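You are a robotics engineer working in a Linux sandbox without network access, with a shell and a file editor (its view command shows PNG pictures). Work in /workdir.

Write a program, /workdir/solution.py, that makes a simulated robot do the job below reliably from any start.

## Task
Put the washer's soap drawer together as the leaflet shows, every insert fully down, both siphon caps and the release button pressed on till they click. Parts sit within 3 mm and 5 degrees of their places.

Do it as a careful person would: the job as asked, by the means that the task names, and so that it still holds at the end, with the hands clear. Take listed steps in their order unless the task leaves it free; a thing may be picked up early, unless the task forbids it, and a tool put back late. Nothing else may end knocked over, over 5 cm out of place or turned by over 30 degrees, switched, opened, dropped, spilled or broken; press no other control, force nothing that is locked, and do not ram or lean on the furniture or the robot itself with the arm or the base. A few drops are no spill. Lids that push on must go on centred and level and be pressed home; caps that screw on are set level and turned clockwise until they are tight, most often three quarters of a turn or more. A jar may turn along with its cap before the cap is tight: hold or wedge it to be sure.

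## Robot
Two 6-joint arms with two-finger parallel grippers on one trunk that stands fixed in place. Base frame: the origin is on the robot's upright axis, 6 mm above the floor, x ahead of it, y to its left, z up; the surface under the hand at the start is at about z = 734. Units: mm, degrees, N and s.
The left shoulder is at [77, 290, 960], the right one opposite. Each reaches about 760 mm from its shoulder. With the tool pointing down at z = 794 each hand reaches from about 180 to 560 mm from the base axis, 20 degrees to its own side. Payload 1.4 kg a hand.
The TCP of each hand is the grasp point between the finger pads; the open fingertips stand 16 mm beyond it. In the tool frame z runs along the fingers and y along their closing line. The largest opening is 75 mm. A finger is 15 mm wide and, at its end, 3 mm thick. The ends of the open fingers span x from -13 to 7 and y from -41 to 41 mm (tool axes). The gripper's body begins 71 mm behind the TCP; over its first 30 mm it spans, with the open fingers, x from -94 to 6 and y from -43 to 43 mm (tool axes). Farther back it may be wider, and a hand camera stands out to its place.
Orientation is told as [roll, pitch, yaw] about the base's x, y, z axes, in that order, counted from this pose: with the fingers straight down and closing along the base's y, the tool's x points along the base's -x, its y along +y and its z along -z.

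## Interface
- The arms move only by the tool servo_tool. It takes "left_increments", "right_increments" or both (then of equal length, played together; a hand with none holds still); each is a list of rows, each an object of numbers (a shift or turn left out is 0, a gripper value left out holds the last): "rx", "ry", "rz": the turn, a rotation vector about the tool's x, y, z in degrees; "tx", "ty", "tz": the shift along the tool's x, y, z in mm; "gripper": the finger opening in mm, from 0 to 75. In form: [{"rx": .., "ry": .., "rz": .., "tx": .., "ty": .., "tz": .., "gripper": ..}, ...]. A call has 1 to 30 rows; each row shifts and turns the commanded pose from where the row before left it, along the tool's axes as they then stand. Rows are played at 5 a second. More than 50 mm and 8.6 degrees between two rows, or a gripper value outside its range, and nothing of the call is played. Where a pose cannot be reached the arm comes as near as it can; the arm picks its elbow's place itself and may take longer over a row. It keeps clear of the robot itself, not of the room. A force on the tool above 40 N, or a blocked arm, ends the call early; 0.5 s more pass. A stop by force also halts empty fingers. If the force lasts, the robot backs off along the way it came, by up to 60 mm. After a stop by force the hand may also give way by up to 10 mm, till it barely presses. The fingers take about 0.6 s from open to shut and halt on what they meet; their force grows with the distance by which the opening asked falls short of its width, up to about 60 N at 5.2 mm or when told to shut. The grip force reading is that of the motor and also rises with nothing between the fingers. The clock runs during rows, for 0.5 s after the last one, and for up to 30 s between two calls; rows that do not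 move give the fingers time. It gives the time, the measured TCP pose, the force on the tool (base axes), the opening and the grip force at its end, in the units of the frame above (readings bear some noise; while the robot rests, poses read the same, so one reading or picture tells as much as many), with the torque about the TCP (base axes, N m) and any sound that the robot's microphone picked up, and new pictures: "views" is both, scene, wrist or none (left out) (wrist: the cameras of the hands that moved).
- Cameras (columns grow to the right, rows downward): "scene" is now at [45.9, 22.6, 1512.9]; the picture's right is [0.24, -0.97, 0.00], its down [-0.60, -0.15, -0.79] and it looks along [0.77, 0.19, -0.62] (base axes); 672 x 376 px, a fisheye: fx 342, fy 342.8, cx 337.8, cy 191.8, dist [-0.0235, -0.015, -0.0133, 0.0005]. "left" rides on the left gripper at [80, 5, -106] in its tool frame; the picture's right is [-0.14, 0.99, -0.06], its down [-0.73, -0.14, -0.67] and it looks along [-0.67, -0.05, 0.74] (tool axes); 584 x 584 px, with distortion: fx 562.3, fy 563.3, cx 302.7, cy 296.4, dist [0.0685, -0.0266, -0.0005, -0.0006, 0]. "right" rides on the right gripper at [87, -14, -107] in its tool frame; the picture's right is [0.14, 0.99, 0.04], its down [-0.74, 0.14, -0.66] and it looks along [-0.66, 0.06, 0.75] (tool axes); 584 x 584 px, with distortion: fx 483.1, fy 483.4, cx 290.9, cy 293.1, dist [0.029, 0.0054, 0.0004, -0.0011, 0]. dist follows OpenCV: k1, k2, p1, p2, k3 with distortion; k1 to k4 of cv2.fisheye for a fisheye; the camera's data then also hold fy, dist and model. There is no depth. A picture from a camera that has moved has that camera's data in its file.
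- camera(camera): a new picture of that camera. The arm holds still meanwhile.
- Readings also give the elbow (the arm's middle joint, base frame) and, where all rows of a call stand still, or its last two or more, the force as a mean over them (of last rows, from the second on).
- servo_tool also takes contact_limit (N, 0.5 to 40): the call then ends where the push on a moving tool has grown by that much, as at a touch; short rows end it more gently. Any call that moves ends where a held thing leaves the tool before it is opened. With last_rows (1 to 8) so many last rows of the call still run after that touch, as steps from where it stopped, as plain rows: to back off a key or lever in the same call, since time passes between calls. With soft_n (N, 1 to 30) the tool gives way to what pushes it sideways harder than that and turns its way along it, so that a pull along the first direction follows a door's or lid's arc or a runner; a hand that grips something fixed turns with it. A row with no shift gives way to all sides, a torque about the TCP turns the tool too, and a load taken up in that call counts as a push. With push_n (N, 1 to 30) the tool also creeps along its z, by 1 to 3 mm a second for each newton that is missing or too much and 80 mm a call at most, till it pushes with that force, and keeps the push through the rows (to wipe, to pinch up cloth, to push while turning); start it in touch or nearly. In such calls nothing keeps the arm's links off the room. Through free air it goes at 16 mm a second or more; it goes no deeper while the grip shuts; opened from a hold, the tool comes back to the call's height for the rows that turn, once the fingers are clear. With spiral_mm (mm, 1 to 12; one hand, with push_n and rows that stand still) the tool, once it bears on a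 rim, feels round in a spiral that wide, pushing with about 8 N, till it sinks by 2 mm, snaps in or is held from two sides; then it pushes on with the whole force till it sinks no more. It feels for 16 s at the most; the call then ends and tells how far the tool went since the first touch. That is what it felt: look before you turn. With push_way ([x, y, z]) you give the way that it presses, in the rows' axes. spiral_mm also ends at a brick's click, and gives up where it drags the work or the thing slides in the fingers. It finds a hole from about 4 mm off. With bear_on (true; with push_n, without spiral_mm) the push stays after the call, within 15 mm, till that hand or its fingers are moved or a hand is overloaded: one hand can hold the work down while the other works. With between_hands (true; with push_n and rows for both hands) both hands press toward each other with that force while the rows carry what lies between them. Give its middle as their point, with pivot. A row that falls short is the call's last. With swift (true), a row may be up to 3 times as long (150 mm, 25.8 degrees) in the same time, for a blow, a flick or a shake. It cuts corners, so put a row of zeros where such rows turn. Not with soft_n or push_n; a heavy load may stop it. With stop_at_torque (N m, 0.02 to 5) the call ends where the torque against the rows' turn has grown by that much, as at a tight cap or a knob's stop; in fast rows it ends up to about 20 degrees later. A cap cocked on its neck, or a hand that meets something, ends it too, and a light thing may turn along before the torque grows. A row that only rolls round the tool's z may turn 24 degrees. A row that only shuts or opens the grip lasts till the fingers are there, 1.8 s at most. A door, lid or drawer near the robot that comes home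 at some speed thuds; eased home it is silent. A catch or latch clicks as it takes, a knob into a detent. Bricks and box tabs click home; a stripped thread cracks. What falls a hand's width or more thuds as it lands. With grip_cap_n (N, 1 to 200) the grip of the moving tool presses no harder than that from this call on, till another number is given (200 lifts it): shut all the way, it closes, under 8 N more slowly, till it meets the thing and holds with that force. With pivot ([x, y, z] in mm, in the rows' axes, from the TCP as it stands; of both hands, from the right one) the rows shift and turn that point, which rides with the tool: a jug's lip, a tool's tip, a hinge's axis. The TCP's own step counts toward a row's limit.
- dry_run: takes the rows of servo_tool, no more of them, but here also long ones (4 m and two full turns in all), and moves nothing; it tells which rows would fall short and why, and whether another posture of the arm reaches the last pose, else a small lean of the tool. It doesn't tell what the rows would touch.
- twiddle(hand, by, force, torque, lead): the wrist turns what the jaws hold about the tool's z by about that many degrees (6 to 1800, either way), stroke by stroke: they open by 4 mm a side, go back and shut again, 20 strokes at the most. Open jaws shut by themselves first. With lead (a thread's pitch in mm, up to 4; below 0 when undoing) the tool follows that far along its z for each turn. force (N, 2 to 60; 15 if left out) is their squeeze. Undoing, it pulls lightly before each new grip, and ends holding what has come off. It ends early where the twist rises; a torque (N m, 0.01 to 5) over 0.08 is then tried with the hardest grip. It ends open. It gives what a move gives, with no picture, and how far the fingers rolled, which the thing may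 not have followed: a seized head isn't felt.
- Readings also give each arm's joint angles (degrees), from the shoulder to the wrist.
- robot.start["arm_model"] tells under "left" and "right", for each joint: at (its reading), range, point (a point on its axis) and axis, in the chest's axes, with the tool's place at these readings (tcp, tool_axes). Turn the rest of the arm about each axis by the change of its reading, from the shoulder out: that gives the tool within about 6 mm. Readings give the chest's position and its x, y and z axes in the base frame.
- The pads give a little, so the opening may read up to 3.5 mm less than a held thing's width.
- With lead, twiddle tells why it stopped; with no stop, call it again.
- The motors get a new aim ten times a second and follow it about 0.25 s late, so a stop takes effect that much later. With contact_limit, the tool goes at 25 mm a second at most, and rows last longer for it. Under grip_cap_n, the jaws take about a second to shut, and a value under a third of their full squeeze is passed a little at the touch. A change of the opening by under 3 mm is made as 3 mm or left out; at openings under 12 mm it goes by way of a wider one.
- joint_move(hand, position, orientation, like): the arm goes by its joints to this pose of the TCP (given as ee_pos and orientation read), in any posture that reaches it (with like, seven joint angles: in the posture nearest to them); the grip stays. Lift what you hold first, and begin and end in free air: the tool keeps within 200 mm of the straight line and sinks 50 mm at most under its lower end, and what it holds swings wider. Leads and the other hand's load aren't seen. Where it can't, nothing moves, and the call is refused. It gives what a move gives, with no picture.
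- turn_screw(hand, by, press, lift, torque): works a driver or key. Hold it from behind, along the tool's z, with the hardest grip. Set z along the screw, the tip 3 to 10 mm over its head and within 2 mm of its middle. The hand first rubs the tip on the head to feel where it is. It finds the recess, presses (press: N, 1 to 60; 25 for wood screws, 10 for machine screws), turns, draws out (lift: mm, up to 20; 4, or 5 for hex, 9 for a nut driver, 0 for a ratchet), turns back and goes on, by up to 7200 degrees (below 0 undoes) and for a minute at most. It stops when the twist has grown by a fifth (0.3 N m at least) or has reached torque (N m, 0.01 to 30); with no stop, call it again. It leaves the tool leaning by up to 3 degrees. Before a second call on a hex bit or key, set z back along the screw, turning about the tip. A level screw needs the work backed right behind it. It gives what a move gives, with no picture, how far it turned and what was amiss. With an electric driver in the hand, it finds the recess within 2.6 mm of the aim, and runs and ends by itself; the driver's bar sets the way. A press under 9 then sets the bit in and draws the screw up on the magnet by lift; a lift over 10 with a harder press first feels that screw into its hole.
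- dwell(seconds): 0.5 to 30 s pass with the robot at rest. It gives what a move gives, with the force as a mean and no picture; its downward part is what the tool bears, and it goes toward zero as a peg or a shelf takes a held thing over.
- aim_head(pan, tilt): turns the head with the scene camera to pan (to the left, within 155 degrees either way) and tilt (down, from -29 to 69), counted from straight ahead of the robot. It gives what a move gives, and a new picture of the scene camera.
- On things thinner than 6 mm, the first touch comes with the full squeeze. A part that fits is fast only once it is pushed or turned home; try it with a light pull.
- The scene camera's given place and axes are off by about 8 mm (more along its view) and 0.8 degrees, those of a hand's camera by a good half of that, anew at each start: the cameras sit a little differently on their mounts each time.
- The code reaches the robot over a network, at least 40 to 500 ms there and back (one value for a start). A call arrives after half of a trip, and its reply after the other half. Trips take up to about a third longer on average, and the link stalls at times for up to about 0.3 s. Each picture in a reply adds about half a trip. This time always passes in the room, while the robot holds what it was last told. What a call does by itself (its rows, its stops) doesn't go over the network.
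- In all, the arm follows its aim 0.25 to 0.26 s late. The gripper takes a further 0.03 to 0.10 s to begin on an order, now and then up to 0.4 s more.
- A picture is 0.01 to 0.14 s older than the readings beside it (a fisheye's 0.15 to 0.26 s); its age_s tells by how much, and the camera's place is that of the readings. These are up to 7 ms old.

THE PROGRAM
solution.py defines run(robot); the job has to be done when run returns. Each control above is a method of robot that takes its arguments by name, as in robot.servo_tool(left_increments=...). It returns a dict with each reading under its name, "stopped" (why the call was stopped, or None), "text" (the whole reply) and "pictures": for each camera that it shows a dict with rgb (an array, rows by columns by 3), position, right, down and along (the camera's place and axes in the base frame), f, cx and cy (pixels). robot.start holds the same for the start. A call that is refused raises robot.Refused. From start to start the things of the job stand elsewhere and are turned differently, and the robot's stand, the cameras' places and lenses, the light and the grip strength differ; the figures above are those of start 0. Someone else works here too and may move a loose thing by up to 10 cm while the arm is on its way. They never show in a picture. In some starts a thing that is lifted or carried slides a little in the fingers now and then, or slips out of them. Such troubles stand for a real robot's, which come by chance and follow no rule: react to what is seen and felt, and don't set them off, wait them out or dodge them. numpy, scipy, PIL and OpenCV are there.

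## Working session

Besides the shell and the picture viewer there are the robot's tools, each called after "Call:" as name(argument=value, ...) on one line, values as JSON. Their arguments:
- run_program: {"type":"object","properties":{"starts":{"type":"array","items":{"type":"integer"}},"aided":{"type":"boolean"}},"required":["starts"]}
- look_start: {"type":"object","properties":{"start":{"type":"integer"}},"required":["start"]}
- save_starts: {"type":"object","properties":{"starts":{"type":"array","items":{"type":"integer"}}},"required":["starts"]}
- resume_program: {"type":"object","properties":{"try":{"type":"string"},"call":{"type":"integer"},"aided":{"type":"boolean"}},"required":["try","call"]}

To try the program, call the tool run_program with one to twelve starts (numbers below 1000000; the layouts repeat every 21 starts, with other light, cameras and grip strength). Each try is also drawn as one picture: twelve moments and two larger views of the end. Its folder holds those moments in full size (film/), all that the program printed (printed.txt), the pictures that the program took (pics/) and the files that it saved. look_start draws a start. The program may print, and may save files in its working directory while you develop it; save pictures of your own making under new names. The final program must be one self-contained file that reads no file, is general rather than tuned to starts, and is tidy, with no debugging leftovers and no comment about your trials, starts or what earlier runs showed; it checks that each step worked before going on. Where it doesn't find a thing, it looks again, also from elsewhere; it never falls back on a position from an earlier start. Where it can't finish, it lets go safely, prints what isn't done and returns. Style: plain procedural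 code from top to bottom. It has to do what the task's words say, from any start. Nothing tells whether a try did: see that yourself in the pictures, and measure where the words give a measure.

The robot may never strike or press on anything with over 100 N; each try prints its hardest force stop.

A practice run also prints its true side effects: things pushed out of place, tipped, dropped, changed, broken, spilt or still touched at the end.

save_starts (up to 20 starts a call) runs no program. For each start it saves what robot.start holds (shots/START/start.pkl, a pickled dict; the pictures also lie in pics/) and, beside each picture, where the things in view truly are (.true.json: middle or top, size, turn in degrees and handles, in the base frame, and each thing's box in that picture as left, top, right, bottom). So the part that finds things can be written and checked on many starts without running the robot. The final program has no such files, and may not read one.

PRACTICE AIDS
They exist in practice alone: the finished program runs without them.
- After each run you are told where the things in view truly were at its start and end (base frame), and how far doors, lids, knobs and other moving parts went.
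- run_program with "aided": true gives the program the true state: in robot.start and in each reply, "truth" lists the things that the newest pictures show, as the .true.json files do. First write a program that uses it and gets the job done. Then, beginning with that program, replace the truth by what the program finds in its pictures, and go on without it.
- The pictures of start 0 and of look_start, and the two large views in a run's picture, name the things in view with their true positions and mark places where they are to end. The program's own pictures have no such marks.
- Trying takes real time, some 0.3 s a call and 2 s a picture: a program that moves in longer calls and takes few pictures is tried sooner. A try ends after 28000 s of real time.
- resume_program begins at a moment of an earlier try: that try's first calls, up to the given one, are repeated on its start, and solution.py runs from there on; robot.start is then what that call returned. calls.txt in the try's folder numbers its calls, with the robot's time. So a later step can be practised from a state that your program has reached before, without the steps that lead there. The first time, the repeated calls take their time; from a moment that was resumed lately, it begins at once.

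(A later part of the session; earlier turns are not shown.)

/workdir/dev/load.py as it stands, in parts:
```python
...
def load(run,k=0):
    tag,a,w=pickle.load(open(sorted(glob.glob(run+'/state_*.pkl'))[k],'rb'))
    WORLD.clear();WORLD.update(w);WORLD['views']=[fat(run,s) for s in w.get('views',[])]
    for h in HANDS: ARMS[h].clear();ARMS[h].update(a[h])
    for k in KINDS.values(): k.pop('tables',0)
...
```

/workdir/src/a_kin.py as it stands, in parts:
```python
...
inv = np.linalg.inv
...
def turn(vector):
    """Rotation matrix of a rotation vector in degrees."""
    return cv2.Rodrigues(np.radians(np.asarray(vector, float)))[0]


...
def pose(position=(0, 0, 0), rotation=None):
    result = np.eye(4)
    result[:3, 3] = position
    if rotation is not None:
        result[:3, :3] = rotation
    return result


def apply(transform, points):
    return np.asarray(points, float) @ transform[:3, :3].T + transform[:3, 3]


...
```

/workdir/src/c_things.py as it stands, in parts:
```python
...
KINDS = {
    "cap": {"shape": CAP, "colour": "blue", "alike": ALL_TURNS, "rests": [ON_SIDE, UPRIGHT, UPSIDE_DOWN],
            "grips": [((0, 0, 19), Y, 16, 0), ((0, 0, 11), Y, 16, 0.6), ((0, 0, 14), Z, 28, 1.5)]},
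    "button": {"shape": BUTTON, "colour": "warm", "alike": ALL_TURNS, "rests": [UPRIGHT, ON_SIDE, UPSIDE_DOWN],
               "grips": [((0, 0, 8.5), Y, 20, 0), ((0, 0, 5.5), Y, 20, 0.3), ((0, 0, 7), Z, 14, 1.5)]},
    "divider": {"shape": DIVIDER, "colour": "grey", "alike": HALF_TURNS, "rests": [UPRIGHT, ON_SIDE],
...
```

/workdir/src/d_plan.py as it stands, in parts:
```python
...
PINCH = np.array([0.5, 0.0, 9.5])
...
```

```bash
cd /workdir && awk -F/ '$1>=555 && $1<=655' runs/018_start0/log.txt | cut -c1-130
```

```text
555/123   drawer left 0.69 753 [ 0.1  0.  -0.4 -0.1 -0.1  0.3]
555/123   drawer right 0.69 1010 [-2.2  1.7 -0.3  0.1 -0.   0.2]
555/123 in hand 2 0.6 352 [-0.8 -0.2  0.6  0.6 -0.5  0.8]
556/123 lined up [ 0.8  0.3  0.  -0.7 -0.6  0.2] [ 2.7  2.  10.4  0.5 -0.2 -0.2]
558/125   drawer left 0.69 713 [-0.2  0.1 -0.   0.1  0.1  0. ]
558/125   drawer right 0.67 1010 [ 0.1 -0.   0.   0.   0.   0. ]
558/125 in hand 2 0.63 350 [ 0.3 -0.3 -0.1  0.8  0.5  1.7]
565/125 lined up [-2.   1.5 -0.  -0.4 -0.  -0.1] [ 3.9  4.7 10.1  1.  -0.4  0.1]
566/125   land 1.1 [ 2.9  6.   7.   3.8 -0.2  0.1] [-2.8  1.9  0.2]
567/125   land 1.1 [ 2.9  6.1  6.9  3.8 -0.1  0.2] [0.5 0.3 0.8]
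568/125   land 1.45 [2.2 4.6 3.2 3.4 0.2 0.1] [0.  0.5 1.1]
569/125   land 1.45 [1.7 4.1 0.2 3.2 0.4 0. ] [-0.9  0.5  2. ]
570/125   land 1.45 [ 1.3  3.3 -1.3  3.   0.6  0.1] [-0.9  1.   2.3]
571/125   land 1.45 [ 1.5  3.2 -1.4  3.   0.6 -0. ] [-1.9  2.6  3.2]
573/127   drawer left 0.69 658 [-1.4 -2.  -0.3 -0.   0.  -0.4]
573/127   drawer right 0.67 985 [ 0.  0.  0. -0.  0. -0.]
573/127 in hand 2 0.63 346 [-0.   0.  -0.5  0.1 -1.1  0.1]
573/127   on rim [-0.3  5.6 -0.6  4.1  0.6  0.2]
574/127   feel 2.5 [-0.8  2.3 -0.7  3.6  0.6  0.1] [-0.6  1.6  3.3]
575/127   feel 3.7 [-0.9 -3.6 -1.2  2.4  0.7 -0.1] [-0.6  3.3  3.5]
576/127   feel 4.9 [-0.8 -4.4 -1.2  2.3  0.7 -0.2] [2.7 1.1 5.1]
577/127   feel 6.1 [-0.7 -5.  -1.2  2.2  0.7 -0.2] [1.7 4.4 2.7]
578/127   land 1.1 [-0.5 -0.4 -1.3  2.8  0.6  0.1] [0.  0.8 1.7]
579/127   land 1.45 [-0.8 -0.1 -1.6  2.8  0.7  0.1] [-5.   3.6  1.9]
580/127   land 1.8 [-0.7  0.1 -1.7  2.9  0.7  0.1] [-3.7  3.3  4.1]
582/129   drawer left 0.67 683 [ 0.   0.2 -0.3 -0.  -0.   0. ]
582/129   drawer right 0.68 984 [-0. -0. -0. -0.  0.  0.]
582/129 in hand 2 0.64 341 [-0.1 -0.  -0.1  0.1 -0.1 -0. ]
582/129   on rim [-0.4  0.2 -1.3  2.9  0.6  0.1]
583/129   feel 2.5 [ 0.1 -2.7 -1.3  2.4  0.6 -0. ] [-0.4  3.3  5.1]
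584/129   feel 3.7 [-0.1 -3.9 -1.1  2.2  0.7 -0.1] [1.8 1.1 4.2]
585/129   feel 4.9 [ 0.  -4.5 -1.2  2.1  0.7 -0.2] [2.4 1.8 4. ]
586/129   feel 6.1 [ 0.4 -5.1 -0.8  2.   0.7 -0.2] [4.5 3.5 5.5]
587/129   land 1.1 [-0.1 -0.8 -0.7  2.7  0.7 -0. ] [-5.   4.1  1.3]
588/129   land 1.45 [-0.1 -0.3 -0.9  2.8  0.7 -0. ] [-4.8  3.9  3. ]
590/131   drawer left 0.67 688 [-0.3 -0.2  0.3  0.  -0.  -0.1]
590/131   drawer right 0.68 984 [-0.  0.  0.  0.  0.  0.]
590/131 in hand 2 0.64 340 [ 0.   0.   0.1  0.1 -0.2  0. ]
590/131   on rim [-0.3  0.2 -1.3  2.9  0.7  0. ]
591/131   feel 2.5 [-0.4 -2.8 -1.2  2.4  0.7 -0.1] [-1.1  3.7  4.5]
592/131   feel 3.7 [-0.2 -3.8 -1.1  2.3  0.7 -0.1] [1.7 2.5 5.2]
593/131   feel 4.9 [ 0.2 -4.1 -1.4  2.3  0.7 -0.2] [2.5 3.1 4.1]
594/131   feel 6.1 [ 0.3 -4.7 -1.4  2.2  0.7 -0.2] [3.6 2.5 3.9]
595/131   land 1.1 [-0.5  0.1 -1.1  2.8  0.7  0.1] [-2.7  2.5  0.9]
596/131   land 1.45 [-0.6  0.9 -1.4  2.9  0.7  0.1] [-3.4  2.4  2.9]
598/133   drawer left 0.66 688 [ 0.7  0.6  0.  -0.1  0.   0.1]
598/133   drawer right 0.68 984 [-0. -0. -0. -0. -0. -0.]
598/133 in hand 2 0.63 341 [-0.1 -0.  -0.1 -0.   0.  -0. ]
598/133   on rim [-0.2  0.3 -1.3  3.   0.8  0. ]
599/133   feel 2.5 [ 0.3 -3.3 -1.6  2.5  0.8 -0.2] [0.1 1.7 3.8]
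600/133   land 1.1 [ 0.3 -0.7 -1.   2.9  0.7  0. ] [ 0.  -0.6  2.8]
600/133 TRIAL gate False 35
602/133 lift [ 1.5 -0.2 -2.9]
607/135   drawer left 0.67 697 [ 0.3  0.1  1.2 -0.2 -0.   0. ]
607/135   drawer right 0.68 1133 [ 2.2 -0.7  0.6 -0.1 -0.2 -0.2]
607/135 in hand 2 0.61 350 [ 0.2  0.  -0.5 -0.1 -0.5 -0.1]
610/135 lined up [-0.6  0.2  0.  -1.1  0.1  0.4] [ 2.5  3.4  9.9  1.2  0.2 -0.4]
612/137   drawer left 0.69 673 [-0.5 -0.3 -0.2  0.2 -0.1 -0.1]
612/137   drawer right 0.68 1099 [-0.7 -0.4 -0.3 -0.   0.1  0. ]
612/137 in hand 2 0.62 348 [-0.3 -0.1  0.4 -0.   0.2  0.2]
616/137 lined up [ 0.  -0.7  0.  -1.2 -0.5  0.1] [ 1.6  2.6  9.4  0.5  0.4 -0.1]
617/137   land 1.1 [ 1.3  4.8  8.8  3.5  0.5 -0. ] [-1.   0.6  1.8]
618/137   land 1.45 [-0.1  3.1  2.8  2.9  1.  -0.1] [-2.4  1.5  0.4]
619/137   land 1.45 [-0.7  2.  -1.4  2.5  1.2 -0. ] [-0.2 -0.1  1.7]
620/137   land 1.45 [-0.9  2.1 -1.6  2.5  1.2 -0. ] [-0.1  0.3  3.8]
622/139   drawer left 0.68 678 [-0.1  0.2 -0.7  0.1  0.2  0. ]
622/139   drawer right 0.69 1110 [ 0.1  0.  -0.  -0.   0.  -0. ]
622/139 in hand 2 0.61 347 [ 0.1  0.1 -0.4  0.1 -0.  -0.2]
622/139   on rim [-0.7  2.1 -0.5  2.7  1.1  0.1]
623/139   feel 2.5 [-0.1 -0.9 -0.6  2.2  1.1 -0.1] [0.1 0.8 3.9]
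624/139   feel 3.7 [ 0.4 -3.4 -0.5  1.7  1.  -0.1] [-0.6  3.5  5. ]
625/139   feel 4.9 [ 0.4 -4.3 -0.4  1.6  1.  -0.2] [2.2 2.3 4.1]
626/139   feel 6.1 [ 0.6 -5.  -0.5  1.5  1.  -0.3] [2.5 2.8 4.3]
627/139   land 1.1 [ 0.8 -0.6 -0.3  2.3  1.  -0. ] [0.4 0.9 1.7]
628/139   land 1.45 [ 0.5 -0.4 -0.5  2.3  1.1  0. ] [-1.2  1.5  2.9]
630/141   drawer left 0.68 686 [-0.7 -1.  -0.   0.1  0.   0. ]
630/141   drawer right 0.7 1107 [-0. -0. -0. -0. -0. -0.]
630/141 in hand 2 0.62 347 [-0.1  0.   0.   0.  -0.1 -0. ]
630/141   on rim [-0.4  0.5 -0.5  2.4  0.9  0. ]
631/141   feel 2.5 [-0.5 -2.3 -0.6  1.9  0.9 -0.1] [-1.2  3.   3. ]
632/141   feel 3.7 [-0.5 -3.2 -0.7  1.8  0.9 -0.2] [0.1 2.8 2.8]
633/141   feel 4.9 [-0.3 -3.8 -0.7  1.7  0.9 -0.3] [0.5 3.5 3. ]
634/141   feel 6.1 [-0.2 -4.3 -0.7  1.6  0.9 -0.3] [0.  4.6 4.8]
635/141   land 1.1 [-0.2  0.2 -0.8  2.4  0.8 -0.1] [ 1.8 -1.6  3.4]
637/143   drawer left 0.67 688 [-0.2 -0.1 -0.3 -0.1  0.  -0.1]
637/143   drawer right 0.7 1110 [-0.  0.  0. -0. -0.  0.]
637/143 in hand 2 0.62 346 [-0.2  0.  -0.  -0.   0.4 -0. ]
637/143   on rim [-0.3  0.2 -0.5  2.   0.9  0. ]
638/143   feel 2.5 [-0.3 -1.8 -0.3  1.6  0.9  0. ] [ 3.8 -1.3  6. ]
639/143   feel 3.7 [-0.4 -3.  -0.   1.5  1.  -0. ] [ 3.9 -0.8  6.5]
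640/143   feel 4.9 [-0.3 -3.6  0.1  1.4  1.  -0.1] [ 5.8 -1.   5.9]
641/143   feel 6.1 [-0.3 -4.3 -0.   1.3  1.  -0.1] [6.3 1.3 6. ]
642/143   land 1.1 [ 0.   0.2 -0.3  2.   0.9  0. ] [0.2 0.3 0.7]
643/143   land 1.45 [-0.3  0.6 -0.5  2.   0.9  0.1] [-3.8  2.9  2.1]
644/143   land 1.8 [-0.4  0.6 -0.7  2.1  1.   0.1] [-1.7  1.2  2.9]
646/145   drawer left 0.66 690 [ 0.5  0.3 -0.1  0.1 -0.1  0. ]
646/145   drawer right 0.7 1109 [-0.1 -0.   0.1  0.   0.   0. ]
646/145 in hand 2 0.62 344 [ 0.1 -0.  -0.  -0.  -0.2  0. ]
646/145   on rim [-0.1  0.2 -0.5  2.3  1.   0. ]
647/145   feel 2.5 [-0.4 -2.9 -0.4  1.7  1.1 -0.1] [-3.4  3.9  3.4]
648/145   feel 3.7 [-0.4 -3.6 -0.3  1.6  1.1 -0.2] [-0.3  3.   5.9]
649/145   feel 4.9 [-0.2 -4.2 -0.3  1.5  1.1 -0.2] [1.5 2.9 4.9]
650/145   feel 6.1 [-0.2 -4.9 -0.4  1.4  1.  -0.3] [4.1 3.1 5.6]
651/145   land 1.1 [ 0.2 -0.3 -0.2  2.2  0.9  0. ] [0.7 0.2 2.9]
651/145 TRIAL gate False 35
653/145 lift [ 3.7 -1.9 -0.8]
```

```bash
cd /workdir && cat > dev/rel.py <<'E'
"""rel.py start name from to : true place of a thing in the drawer's frame"""
exec(open('/workdir/dev/load.py').read())
run=sys.argv[1] if '/' in sys.argv[1] else sorted(glob.glob('runs/*_start'+sys.argv[1]))[-1]
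R=pickle.load(open(run+'/replies.pkl','rb'));D=None
for i,r in enumerate(R,1):
    for t in r[3].get('truth',[]) or []:
        if t['name']=='soap drawer': D=pose(t['centre'],turn(Z*t['yaw']))@pose((-11.5,0,-24));d=t
    for t in r[3].get('truth',[]) or []:
        if sys.argv[2] in t['name'] and int(sys.argv[3])<=i<=int(sys.argv[4]): print(i,apply(inv(D),t['centre']),round(t['yaw']-d['yaw'],1),t.get('tilt'),t['centre'],d['centre'],d['yaw'])
E
python dev/rel.py 0 gate 618 650; python dev/show.py 0 646; cat dev/show.py
```

```text
618 [-26.5 -27.4  82. ] 3.0 3 [419.0, 21.0, 827.0] [449.0, -15.0, 769.0] -86.0
619 [-26.6 -28.4  78. ] 3.0 3 [418.0, 21.0, 823.0] [449.0, -15.0, 769.0] -86.0
620 [-26.6 -28.4  78. ] 3.0 3 [418.0, 21.0, 823.0] [449.0, -15.0, 769.0] -86.0
621 [-26.6 -28.4  78. ] 3.0 3 [418.0, 21.0, 823.0] [449.0, -15.0, 769.0] -86.0
622 [-26.6 -28.4  78. ] 3.0 3 [418.0, 21.0, 823.0] [449.0, -15.0, 769.0] -86.0
623 [-26.6 -28.4  78. ] 3.0 3 [418.0, 21.0, 823.0] [449.0, -15.0, 769.0] -86.0
624 [-26.7 -30.4  78. ] 3.0 3 [416.0, 21.0, 823.0] [449.0, -15.0, 769.0] -86.0
625 [-26.7 -30.4  78. ] 3.0 3 [416.0, 21.0, 823.0] [449.0, -15.0, 769.0] -86.0
626 [-26.7 -30.4  78. ] 3.0 3 [416.0, 21.0, 823.0] [449.0, -15.0, 769.0] -86.0
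627 [-26.7 -30.4  78. ] 3.0 3 [416.0, 21.0, 823.0] [449.0, -15.0, 769.0] -86.0
628 [-26.7 -30.4  78. ] 3.0 3 [416.0, 21.0, 823.0] [449.0, -15.0, 769.0] -86.0
629 [-26.7 -30.4  78. ] 3.0 3 [416.0, 21.0, 823.0] [449.0, -15.0, 769.0] -86.0
630 [-26.7 -30.4  78. ] 3.0 3 [416.0, 21.0, 823.0] [449.0, -15.0, 769.0] -86.0
631 [-26.7 -30.4  78. ] 3.0 3 [416.0, 21.0, 823.0] [449.0, -15.0, 769.0] -86.0
632 [-26.7 -30.4  78. ] 3.0 3 [416.0, 21.0, 823.0] [449.0, -15.0, 769.0] -86.0
633 [-26.7 -30.4  78. ] 3.0 3 [416.0, 21.0, 823.0] [449.0, -15.0, 769.0] -86.0
634 [-26.7 -30.4  78. ] 3.0 3 [416.0, 21.0, 823.0] [449.0, -15.0, 769.0] -86.0
635 [-25.7 -30.5  78. ] 3.0 3 [416.0, 20.0, 823.0] [449.0, -15.0, 769.0] -86.0
636 [-25.7 -30.5  78. ] 3.0 3 [416.0, 20.0, 823.0] [449.0, -15.0, 769.0] -86.0
637 [-25.7 -30.5  78. ] 3.0 3 [416.0, 20.0, 823.0] [449.0, -15.0, 769.0] -86.0
638 [-25.7 -30.5  78. ] 3.0 3 [416.0, 20.0, 823.0] [449.0, -15.0, 769.0] -86.0
639 [-25.7 -30.5  78. ] 3.0 3 [416.0, 20.0, 823.0] [449.0, -15.0, 769.0] -86.0
640 [-25.7 -30.5  78. ] 3.0 3 [416.0, 20.0, 823.0] [449.0, -15.0, 769.0] -86.0
641 [-25.7 -30.5  78. ] 3.0 3 [416.0, 20.0, 823.0] [449.0, -15.0, 769.0] -86.0
642 [-25.7 -30.5  78. ] 3.0 3 [416.0, 20.0, 823.0] [449.0, -15.0, 769.0] -86.0
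643 [-25.7 -30.5  78. ] 3.0 3 [416.0, 20.0, 823.0] [449.0, -15.0, 769.0] -86.0
644 [-25.7 -30.5  78. ] 3.0 3 [416.0, 20.0, 823.0] [449.0, -15.0, 769.0] -86.0
645 [-25.7 -30.5  78. ] 3.0 3 [416.0, 20.0, 823.0] [449.0, -15.0, 769.0] -86.0
646 [-25.7 -30.5  78. ] 3.0 3 [416.0, 20.0, 823.0] [449.0, -15.0, 769.0] -86.0
647 [-25.7 -30.5  78. ] 3.0 3 [416.0, 20.0, 823.0] [449.0, -15.0, 769.0] -86.0
648 [-25.7 -30.5  78. ] 3.0 3 [416.0, 20.0, 823.0] [449.0, -15.0, 769.0] -86.0
649 [-25.7 -30.5  78. ] 3.0 3 [416.0, 20.0, 823.0] [449.0, -15.0, 769.0] -86.0
650 [-25.7 -30.5  78. ] 3.0 3 [416.0, 20.0, 823.0] [449.0, -15.0, 769.0] -86.0
"""show.py run call [call...]  : draws kept fits"""
exec(open('/workdir/dev/load.py').read())
run=sys.argv[1] if '/' in sys.argv[1] else sorted(glob.glob('runs/*_start'+sys.argv[1]))[-1];ims=[];CR=int(os.environ.get('C',400));SC=int(os.environ.get('S',1))
for k in pickle.load(open(run+'/kept.pkl','rb')):
    if k[0]=='track' and str(k[1]) in sys.argv[2:]:
        S=KINDS[k[2]]['shape']
        for s in k[3]: ims.append(label(draw(fat(run,s),[(S,k[4]['pose'])]+[(S,k[5])]*int(os.environ.get('G',1)),SC,CR),'%d %.2f'%(k[1],k[4]['merit'])))
    if k[0]=='drawer' and 'd%d'%k[1] in sys.argv[2:]: ims.append(label(cv2.resize(draw(fat(run,k[2]),[(DRAWER,k[3]['pose'])]),(CR,CR),interpolation=cv2.INTER_AREA),k[1]))
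for a in sys.argv[2:]:
    if a[0]=='p': ims.append(label(cv2.resize(bright(cv2.imread(picfiles(run)[int(a[1:])-1])[::-1,::-1,::-1]),(CR,CR),interpolation=cv2.INTER_AREA),a))
montage(ims,min(len(ims),int(os.environ.get('N',4))))
```

View /tmp/m.png

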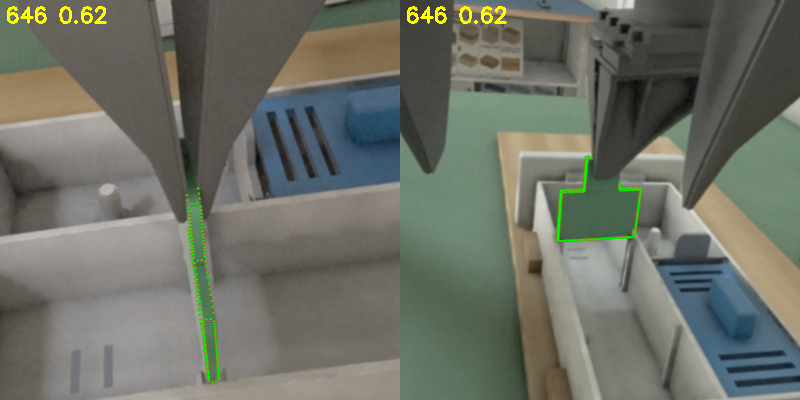

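```bash
cd /workdir && C=760 S=3 G=0 python dev/show.py 0 646; cat src/b_vision.py
```

```text
# ---------------------------------------------------------------------------
# Seeing: fitting the edges of a known shape to pictures
# ---------------------------------------------------------------------------
FAR = 9999.0


def inside(shape, points):
    """Which points, given in the shape's own frame, lie in its material."""
    p = points[..., None, :]
    boxes, rounds = shape["boxes"], shape["rounds"]
    in_box = ((p > boxes[:, ::2]) & (p < boxes[:, 1::2])).all(-1).any(-1)
    in_round = ((norm(p[..., :2] - rounds[:, :2], axis=-1) < rounds[:, 2])
                & (p[..., 2] > rounds[:, 3]) & (p[..., 2] < rounds[:, 4])).any(-1)
    return in_box | in_round


def make_shape(boxes=(), rounds=(), rings=(), spacing=2.0, bevel=0.0):
    """A shape of boxes (x0, x1, y0, y1, z0, z1) and upright cylinders (x, y, radius, z0, z1),
    with points and directions along its edges. Rings (radius, z) are the mouths of bores.
    Rounded edges are seen further in by the bevel."""
    shape = {"boxes": np.array(boxes, float).reshape(-1, 6), "rounds": np.array(rounds, float).reshape(-1, 5)}
    points, tangents = [], []
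    for box in shape["boxes"].reshape(-1, 3, 2):
        for along in range(3):
            a, b = (along + 1) % 3, (along + 2) % 3
            length = box[along, 1] - box[along, 0]
            count = max(2, int(length / spacing))
            for u in box[a]:
                for v in box[b]:
                    line = np.zeros((count, 3))
                    line[:, along] = box[along, 0] + (np.arange(count) + 1) * length / (count + 1)
                    line[:, a], line[:, b] = u, v
                    filled = sum(inside(shape, line + 0.05 * (i * np.eye(3)[a] + j * np.eye(3)[b])).astype(int)
                                 for i in (-1, 1) for j in (-1, 1))
                    points += list(line[filled % 2 == 1])
                    tangents += [np.eye(3)[along]] * int((filled % 2 == 1).sum())
    circles = [(x, y, r, z) for x, y, r, *ends in rounds for z in ends] + [(0, 0, r, z) for r, z in rings]
    for x, y, r, z in circles:
        for a in np.linspace(0, 2 * np.pi, max(12, int(2 * np.pi * r / spacing)), endpoint=False):
            points.append((x + r * np.cos(a), y + r * np.sin(a), z))
            tangents.append((-np.sin(a), np.cos(a), 0))
    low, high = np.min(points, 0), np.max(points, 0)
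    cloud = np.random.default_rng(0).uniform(low, high, (400, 3))
    ways = np.array(list(np.ndindex(3, 3, 3))) - 1.0
    inward = unit(inside(shape, np.array(points)[:, None] + 0.1 * ways) @ ways)
    return dict(shape, points=np.array(points), tangents=np.array(tangents), insets=bevel * inward,
                middle=(low + high) / 2, size=high - low, filling=cloud[inside(shape, cloud)][:60])


def blocked(shape, eye, points, grow=-0.08):
    """Which sight lines from the eye to the points pass through the shape (all in its own frame)."""
    rays = points - eye
    rays = np.where(np.abs(rays) < 1e-9, 1e-9, rays)[:, None]
    boxes, rounds = shape["boxes"], shape["rounds"]
    a, b = (boxes[:, ::2] - grow - eye) / rays, (boxes[:, 1::2] + grow - eye) / rays
    enter, leave = np.minimum(a, b).max(-1), np.maximum(a, b).min(-1)
    hit = (np.maximum(enter, 0) < np.minimum(leave, 1)).any(-1)
    if len(rounds):
        offset = eye[:2] - rounds[:, :2]
        square = (rays[..., :2] ** 2).sum(-1)
        middle = -(rays[..., :2] * offset).sum(-1) / square
        half = np.sqrt(np.maximum(middle ** 2 - ((offset ** 2).sum(-1) - (rounds[:, 2] + grow) ** 2) / square, 0))
        a, b = (rounds[:, 3] - grow - eye[2]) / rays[..., 2], (rounds[:, 4] + grow - eye[2]) / rays[..., 2]
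        enter = np.maximum(middle - half, np.minimum(a, b))
        leave = np.minimum(middle + half, np.maximum(a, b))
        hit |= (np.maximum(enter, 0) < np.minimum(leave, 1)).any(-1)
    return hit


def outline(shape, eye):
    """The edge points of a shape, and their directions, that an eye in the shape's frame sees."""
    points, tangents = [shape["points"]], [shape["tangents"]]
    for x, y, r, z0, z1 in shape["rounds"]:
        towards = np.arctan2(eye[1] - y, eye[0] - x)
        spread = np.arccos(min(1, r / max(np.hypot(eye[0] - x, eye[1] - y), 1e-6)))
        heights = np.linspace(z0, z1, int((z1 - z0) / 1.5) + 2)[1:-1]
        for a in (towards - spread, towards + spread):
            points.append(np.outer(heights, Z) + (x + r * np.cos(a), y + r * np.sin(a), 0))
            tangents.append(np.tile(Z, (len(heights), 1)))
    points, tangents = np.vstack(points), np.vstack(tangents)
    seen = ~blocked(shape, eye, points)
    points[:len(shape["insets"])] += shape["insets"]
    return points[seen], tangents[seen]


def make_view(picture):
    """A picture with its lens, its pose, its contrast gradients and how far each pixel can see."""
    axes = np.array([picture["right"], picture["down"], picture["along"]], float).T
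    smooth = cv2.GaussianBlur(picture["rgb"].astype(np.float32), (0, 0), 0.9)
    level = cv2.GaussianBlur(smooth.mean(-1), (0, 0), 6)[..., None] + 15
    return {"pose": pose(picture["position"], Rotation.from_matrix(axes).as_matrix()),
            "focal": np.array([picture["f"], picture.get("fy", picture["f"])]),
            "centre": np.array([picture["cx"], picture["cy"]]),
            "dist": np.array(picture.get("dist", np.zeros(5)), float),
            "fisheye": picture.get("model") == "fisheye",
            "rgb": (smooth + 0.5).astype(np.uint8),
            "gx": cv2.Sobel(smooth, -1, 1, 0, scale=1 / 8) / level,
            "gy": cv2.Sobel(smooth, -1, 0, 1, scale=1 / 8) / level,
            "range": np.pad(np.full(np.subtract(level.shape[:2], 6), FAR, np.float32), 3)}


def project(view, points):
    local = (np.asarray(points, float) - view["pose"][:3, 3]) @ view["pose"][:3, :3]
    flat = local[..., :2] / np.maximum(local[..., 2:], 1.0)
    r2 = (flat ** 2).sum(-1, keepdims=True) + 1e-12
    k = view["dist"]
    if view["fisheye"]:
        t = np.arctan(np.sqrt(r2))
        flat = flat * t * (1 + t ** 2 * (k[0] + t ** 2 * (k[1] + t ** 2 * (k[2] + t ** 2 * k[3])))) / np.sqrt(r2)
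    else:
        r2 = np.minimum(r2, 1.2)
        skew = 2 * np.clip(flat, -1, 1) @ k[[3, 2]]
        flat = flat * (1 + r2 * (k[0] + r2 * (k[1] + r2 * k[4])) + skew[..., None]) + r2 * k[[3, 2]]
    return flat * view["focal"] + view["centre"]


def sight_lines(view, pixels):
    flat = (np.array(pixels, float).reshape(-1, 1, 2) - view["centre"]) / view["focal"]
    undistort = cv2.fisheye.undistortPoints if view["fisheye"] else cv2.undistortPoints
    flat = undistort(flat, np.eye(3), view["dist"]).reshape(-1, 2)
    return unit(np.c_[flat, np.ones(len(flat))] @ view["pose"][:3, :3].T)


def at_height(view, pixels, height):
    lines, eye = sight_lines(view, pixels), view["pose"][:3, 3]
    return eye + lines * (height - eye[2]) / np.minimum(lines[:, 2:], -1e-3)


def pick_pixels(image, pixels):
    """Nearest-pixel values; beyond the picture those of its border."""
    columns = np.clip(pixels[..., 0] + 0.5, 0, image.shape[1] - 1).astype(int)
    rows = np.clip(pixels[..., 1] + 0.5, 0, image.shape[0] - 1).astype(int)
    return image[rows, columns]


def in_sight(view, points, screens=()):
    """Which points show in the picture, clear of the arms and of the screens (shape, pose)."""
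    seen = pick_pixels(view["range"], project(view, points)) > norm(points - view["pose"][:3, 3], axis=-1)
    for shape, place in screens:
        back = inv(place)
        seen &= ~blocked(shape, apply(back, view["pose"][:3, 3]), apply(back, points), 0.3)
    return seen


def edge_normals(view, points, tangents):
    """Pixels of edge points, the edges' normals there, and which edges are not seen end on."""
    pixels = project(view, points)
    along = project(view, points + 0.5 * tangents) - pixels
    broad = np.abs((unit(points - view["pose"][:3, 3]) * tangents).sum(-1)) < 0.97
    return pixels, unit(along)[:, ::-1] * (1, -1), broad


def clearness(across, along):
    """How clearly the gradients across and along a line show it as an edge, from 0 to 1."""
    clear = np.maximum(across - 0.8 * along - 0.002, 0)
    return clear / (clear + 0.012)


def edge_strength(gx, gy, nx, ny):
    return clearness(np.sqrt(((gx * nx + gy * ny) ** 2).mean(-1)), np.sqrt(((gx * ny - gy * nx) ** 2).mean(-1)))


def match_edges(view, shape, place, reach, screens=()):
    """For each visible edge point, the best picture edge within reach (pixels) across it."""
    own, tangents = outline(shape, apply(inv(place), view["pose"][:3, 3]))
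    points = apply(place, own)
    pixels, normals, broad = edge_normals(view, points, tangents @ place[:3, :3].T)
    keep = broad & in_sight(view, points, screens)
    own, pixels, normals = own[keep], pixels[keep], normals[keep]
    if not len(own):
        return own, pixels, normals, np.zeros(0), np.zeros(0)
    steps = np.arange(-np.ceil(2 * reach) - 2, np.ceil(2 * reach) + 3)
    grid = (pixels[:, None] + steps[:, None] * normals[:, None]).astype(np.float32)
    aside = (1.5 * normals[:, None, ::-1] * (1, -1)).astype(np.float32)
    gx, gy = (sum(cv2.remap(view[g], grid + s * aside, None, cv2.INTER_LINEAR) for s in (-1, 0, 1)) / 3
              for g in ("gx", "gy"))
    profile = edge_strength(gx, gy, normals[:, None, :1], normals[:, None, 1:])
    before, here, after = profile[:, :-2], profile[:, 1:-1], profile[:, 2:]
    merit = here * ((here >= before) & (here > after)) * np.exp(-0.5 * (steps[1:-1] / reach) ** 2)
    best = np.arange(len(own)), merit.argmax(1)
    bend = np.minimum(before[best] - 2 * here[best] + after[best], -1e-6)
    offset = steps[1:-1][best[1]] + np.clip(0.5 * (before[best] - after[best]) / bend, -0.5, 0.5)
    return own, pixels + offset[:, None] * normals, normals, here[best] * (merit[best] > 0.02), offset


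def nudged(place, step, pivot):
    """A pose shifted by step[:3] and turned by step[3:] about the pivot."""
    rotation = turn(step[3:])
    return pose(pivot + step[:3] - rotation @ pivot, rotation) @ place


def difference(place, other, pivot):
    """The step that nudges the other pose onto this one."""
    change = place @ inv(other)
    return np.r_[apply(change, pivot) - pivot, turn_vector(change)]


def trust(spreads, axes=np.eye(3)):
    """Information matrix for spreads of shift and turn along the given axes."""
    both = np.kron(np.eye(2), axes)
    return both @ np.diag(1.0 / np.square(np.asarray(spreads, float))) @ both.T


def fit_edges(views, shape, place, belief, reaches=(5, 3, 2, 1.5, 1.5), screens=(), expected=None, pivot=None):
    """Move a shape till its edges lie on those of the pictures, held to the expected pose by the belief.
    Gives the pose, the share of its visible edges that the pictures confirm, their number,
    and the information that they give about the pose."""
    expected = place if expected is None else expected
    pivot = apply(expected, shape["points"].mean(0)) if pivot is None else pivot
    information = np.zeros((6, 6))
    for reach in reaches:
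        matches = [match_edges(view, shape, place, reach, screens) for view in views]
        for _ in range(3):
            information, pull = np.zeros((6, 6)), -belief @ difference(place, expected, pivot)
            for view, (own, found, normals, strength, _) in zip(views, matches):
                points = apply(place, own)
                pixels = project(view, points)
                slope = np.stack([((project(view, points + 0.1 * e) - pixels) * normals).sum(1) * 10
                                  for e in np.eye(3)], 1)
                slope = np.c_[slope, np.radians(np.cross(points - pivot, slope))]
                miss = ((found - pixels) * normals).sum(1)
                weight = 0.5 * strength / (1 + (miss / (0.7 * reach)) ** 2) ** 2
                information += slope.T @ (slope * weight[:, None])
                pull += slope.T @ (weight * miss)
            place = nudged(place, np.linalg.solve(information + belief, pull), pivot)
    checks = [match_edges(view, shape, place, 1.5, screens)[3:] for view in views]
    agreement = np.concatenate([strength * np.exp(-0.5 * (offset / 1.2) ** 2) for strength, offset in checks])
    return {"pose": place, "score": agreement.sum() / (len(agreement) + 5), "count": len(agreement),
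            "information": information, "pivot": pivot}


def edge_maps(view, blur):
    """Edge strength for eight directions, smeared over about so many pixels, above the local average."""
    if view.get("blur") != blur:
        gx, gy, free = view["gx"], view["gy"], view["range"] == FAR
        xx, xy, yy = (cv2.transform(product, np.full((1, 3), 1 / 3)) for product in (gx * gx, gx * gy, gy * gy))
        across = [np.sqrt(np.abs(c * c * xx + 2 * c * s * xy + s * s * yy))
                  for c, s in (turn(Z * 22.5 * i)[:2, 0].tolist() for i in range(8))]
        spot, maps = cv2.getStructuringElement(cv2.MORPH_ELLIPSE, (2 * (blur // 2) + 1,) * 2), []
        for i in range(8):
            wide = cv2.GaussianBlur(cv2.dilate(clearness(across[i], across[i - 4]) * free, spot), (0, 0), 0.5 * blur)
            maps.append((120 * (wide - 0.5 * cv2.blur(wide, (41, 41))) * free).astype(np.int8))
        view.update(blur=blur, maps=np.stack(maps, -1))
    return view["maps"]


def score_shifts(view, shape, place, shifts, blur, most=150):
    """How well a shape's edges agree with a picture for each of many shifts of its pose."""
    own, tangents = outline(shape, apply(inv(place), view["pose"][:3, 3]))
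    some = np.linspace(0, len(own) - 1, min(most, len(own))).astype(int)
    points = apply(place, own[some])
    _, normals, broad = edge_normals(view, points, tangents[some] @ place[:3, :3].T)
    bins = np.round(np.arctan2(normals[broad, 1], normals[broad, 0]) * 8 / np.pi).astype(int) % 8
    maps = edge_maps(view, blur)
    pixels = project(view, points[broad] + shifts[:, None])
    pixels = np.clip(pixels + 0.5, 0, (maps.shape[1] - 1, maps.shape[0] - 1)).astype(int)
    return maps[pixels[..., 1], pixels[..., 0], bins].sum(1) / (120 * max(len(bins), 1))


def shift_grid(radius, step, first=X, second=Y):
    line = np.arange(-int(radius / step), int(radius / step) + 1) * step
    a, b = (g.ravel() for g in np.meshgrid(line, line))
    near = np.hypot(a, b) <= radius + 1e-6
    return np.outer(a[near], first) + np.outer(b[near], second)
```

View /tmp/m.png

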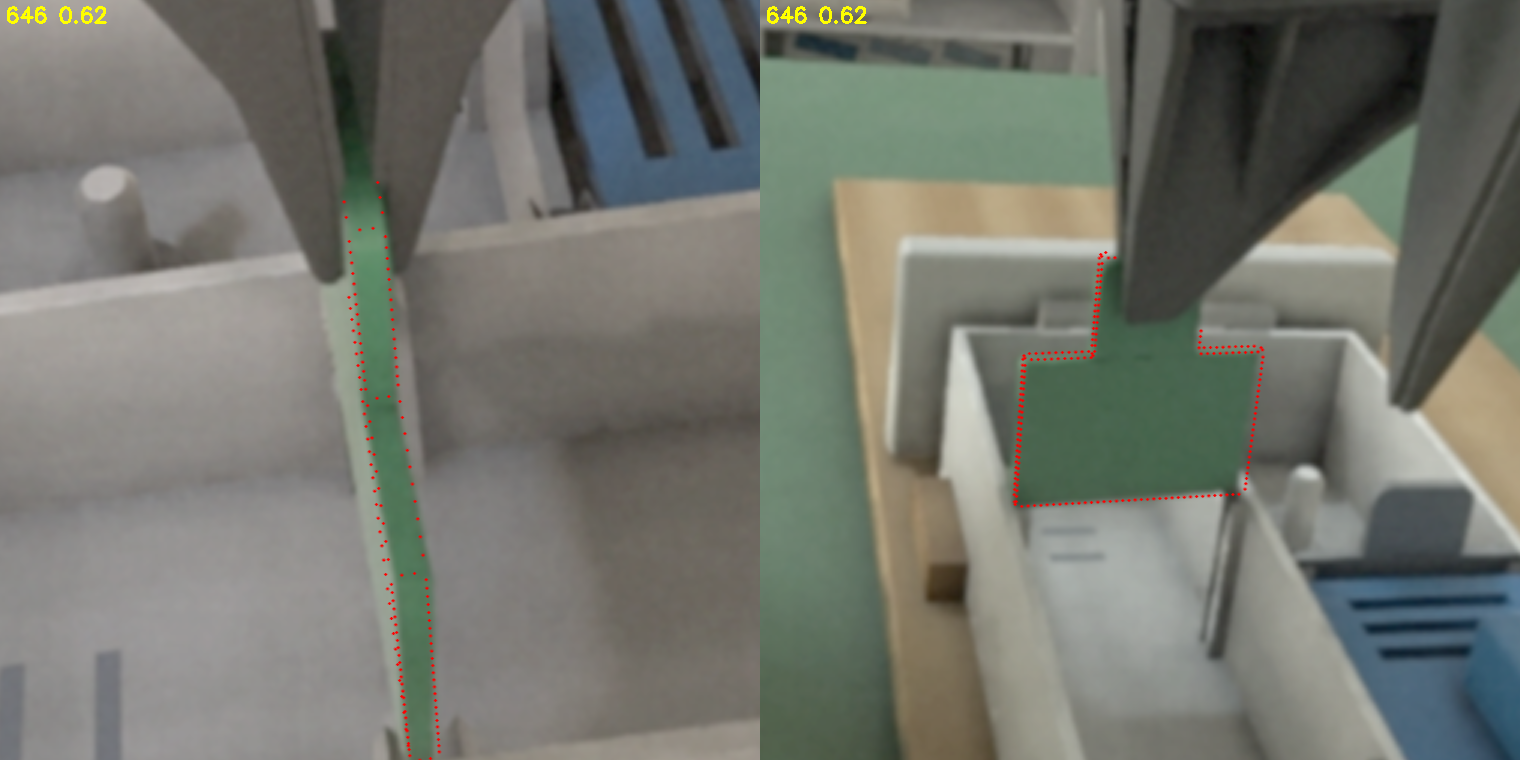

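```bash
cd /workdir && cat > dev/ih.py <<'E'
exec(open('/workdir/dev/load.py').read())
np.set_printoptions(precision=2)
for run in sys.argv[1:]:
    tag,a,w=pickle.load(open(sorted(glob.glob(run+'/state_*.pkl'))[-1],'rb'));out={}
    for k in pickle.load(open(run+'/kept.pkl','rb')):
        if k[0]=='track' and len(k[3])==2 and k[3][0]['gap']<30 and len(k[8])>1:
            v=k[3][0];h=v['camera'];T=inv(v['pose']@inv(a[h]['mount']))@k[4]['pose']
            p,c,wd,_=KINDS[k[2]]['grips'][0];n=T[:3,:3]@c;n=n*np.sign(n[1]);y=(apply(T,p)-PINCH)@n
            out.setdefault((h,k[2]),[]).append((y,np.degrees(n[2]),-np.degrees(n[0])))
    for k,v in sorted(out.items()): print(run[-10:],k,len(v),'y,rx,rz',np.median(v,0),np.std(v,0))
E
python dev/ih.py runs/017_* runs/018_*
```

```text
017_start0 ('left', 'panel') 48 y,rx,rz [-0.63 -0.37 -0.13] [0.08 0.35 0.14]
017_start1 ('left', 'panel') 8 y,rx,rz [-0.4  -1.02  0.26] [0.05 0.12 0.11]
017_start2 ('left', 'divider') 3 y,rx,rz [-0.01 -0.04 -0.01] [0.02 0.04 0.03]
017_start2 ('left', 'gate') 5 y,rx,rz [ 0.02 -0.02 -0.06] [0.07 0.31 0.33]
017_start2 ('left', 'panel') 3 y,rx,rz [-0.71 -0.99  0.21] [0.11 0.04 0.08]
017_start2 ('right', 'grille') 3 y,rx,rz [ 0.03 -0.22 -0.03] [0.03 0.05 0.04]
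017_start2 ('right', 'strainer') 2 y,rx,rz [-0.14 -0.89 -0.19] [0.03 0.12 0.05]
017_start3 ('left', 'divider') 2 y,rx,rz [0.1  0.12 0.01] [0.02 0.04 0.  ]
017_start3 ('left', 'gate') 2 y,rx,rz [ 0.15  0.03 -0.34] [0.03 0.01 0.02]
017_start3 ('left', 'panel') 4 y,rx,rz [-0.28 -0.59 -0.01] [0.05 0.53 0.03]
017_start3 ('right', 'grille') 3 y,rx,rz [-0.09 -0.18  0.04] [0.01 0.06 0.02]
017_start3 ('right', 'strainer') 7 y,rx,rz [-0.09 -0.61 -0.42] [0.06 0.11 0.06]
018_start0 ('left', 'divider') 7 y,rx,rz [ 0.1   0.19 -0.1 ] [0.08 0.05 0.05]
018_start0 ('left', 'gate') 114 y,rx,rz [-0.65  1.53  2.65] [0.12 0.21 0.42]
018_start0 ('left', 'panel') 24 y,rx,rz [-0.61 -1.2  -0.13] [0.14 0.21 0.1 ]
018_start0 ('right', 'grille') 12 y,rx,rz [-0.04  0.31 -0.06] [0.02 0.14 0.03]
018_start1 ('left', 'divider') 6 y,rx,rz [ 0.   -0.22 -0.07] [0.03 0.03 0.06]
018_start1 ('left', 'gate') 125 y,rx,rz [-0.71  2.01  2.76] [0.08 0.09 0.1 ]
018_start1 ('left', 'panel') 28 y,rx,rz [ 0.06 -0.51  0.33] [0.2  0.22 0.1 ]
018_start1 ('right', 'grille') 12 y,rx,rz [ 0.05 -0.05 -0.12] [0.01 0.07 0.04]
018_start1 ('right', 'strainer') 9 y,rx,rz [0.12 0.1  0.13] [0.05 0.2  0.15]
018_start7 ('left', 'gate') 13 y,rx,rz [ 8.3  47.37 31.02] [ 9.35 47.73 31.37]
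018_start7 ('left', 'panel') 29 y,rx,rz [ 0.44 -0.79  0.17] [0.28 0.78 0.39]
018_start7 ('right', 'divider') 9 y,rx,rz [-0.34 -0.01 -0.27] [0.11 0.07 0.09]
018_start7 ('right', 'gate') 36 y,rx,rz [ 0.82 -2.53 -2.19] [0.05 0.18 0.15]
018_start7 ('right', 'grille') 9 y,rx,rz [ 0.07 -0.06 -0.02] [0.08 0.23 0.05]
018_start7 ('right', 'panel') 39 y,rx,rz [-0.22 -0.21 -0.11] [1.14 2.67 0.85]
018_start7 ('right', 'strainer') 15 y,rx,rz [0.08 0.41 0.23] [0.07 0.23 0.11]
018_start8 ('left', 'panel') 54 y,rx,rz [ 0.05  0.09 -0.05] [0.68 2.63 1.48]
018_start8 ('right', 'panel') 41 y,rx,rz [ 0.57  4.31 -1.4 ] [0.39 2.08 0.58]
```

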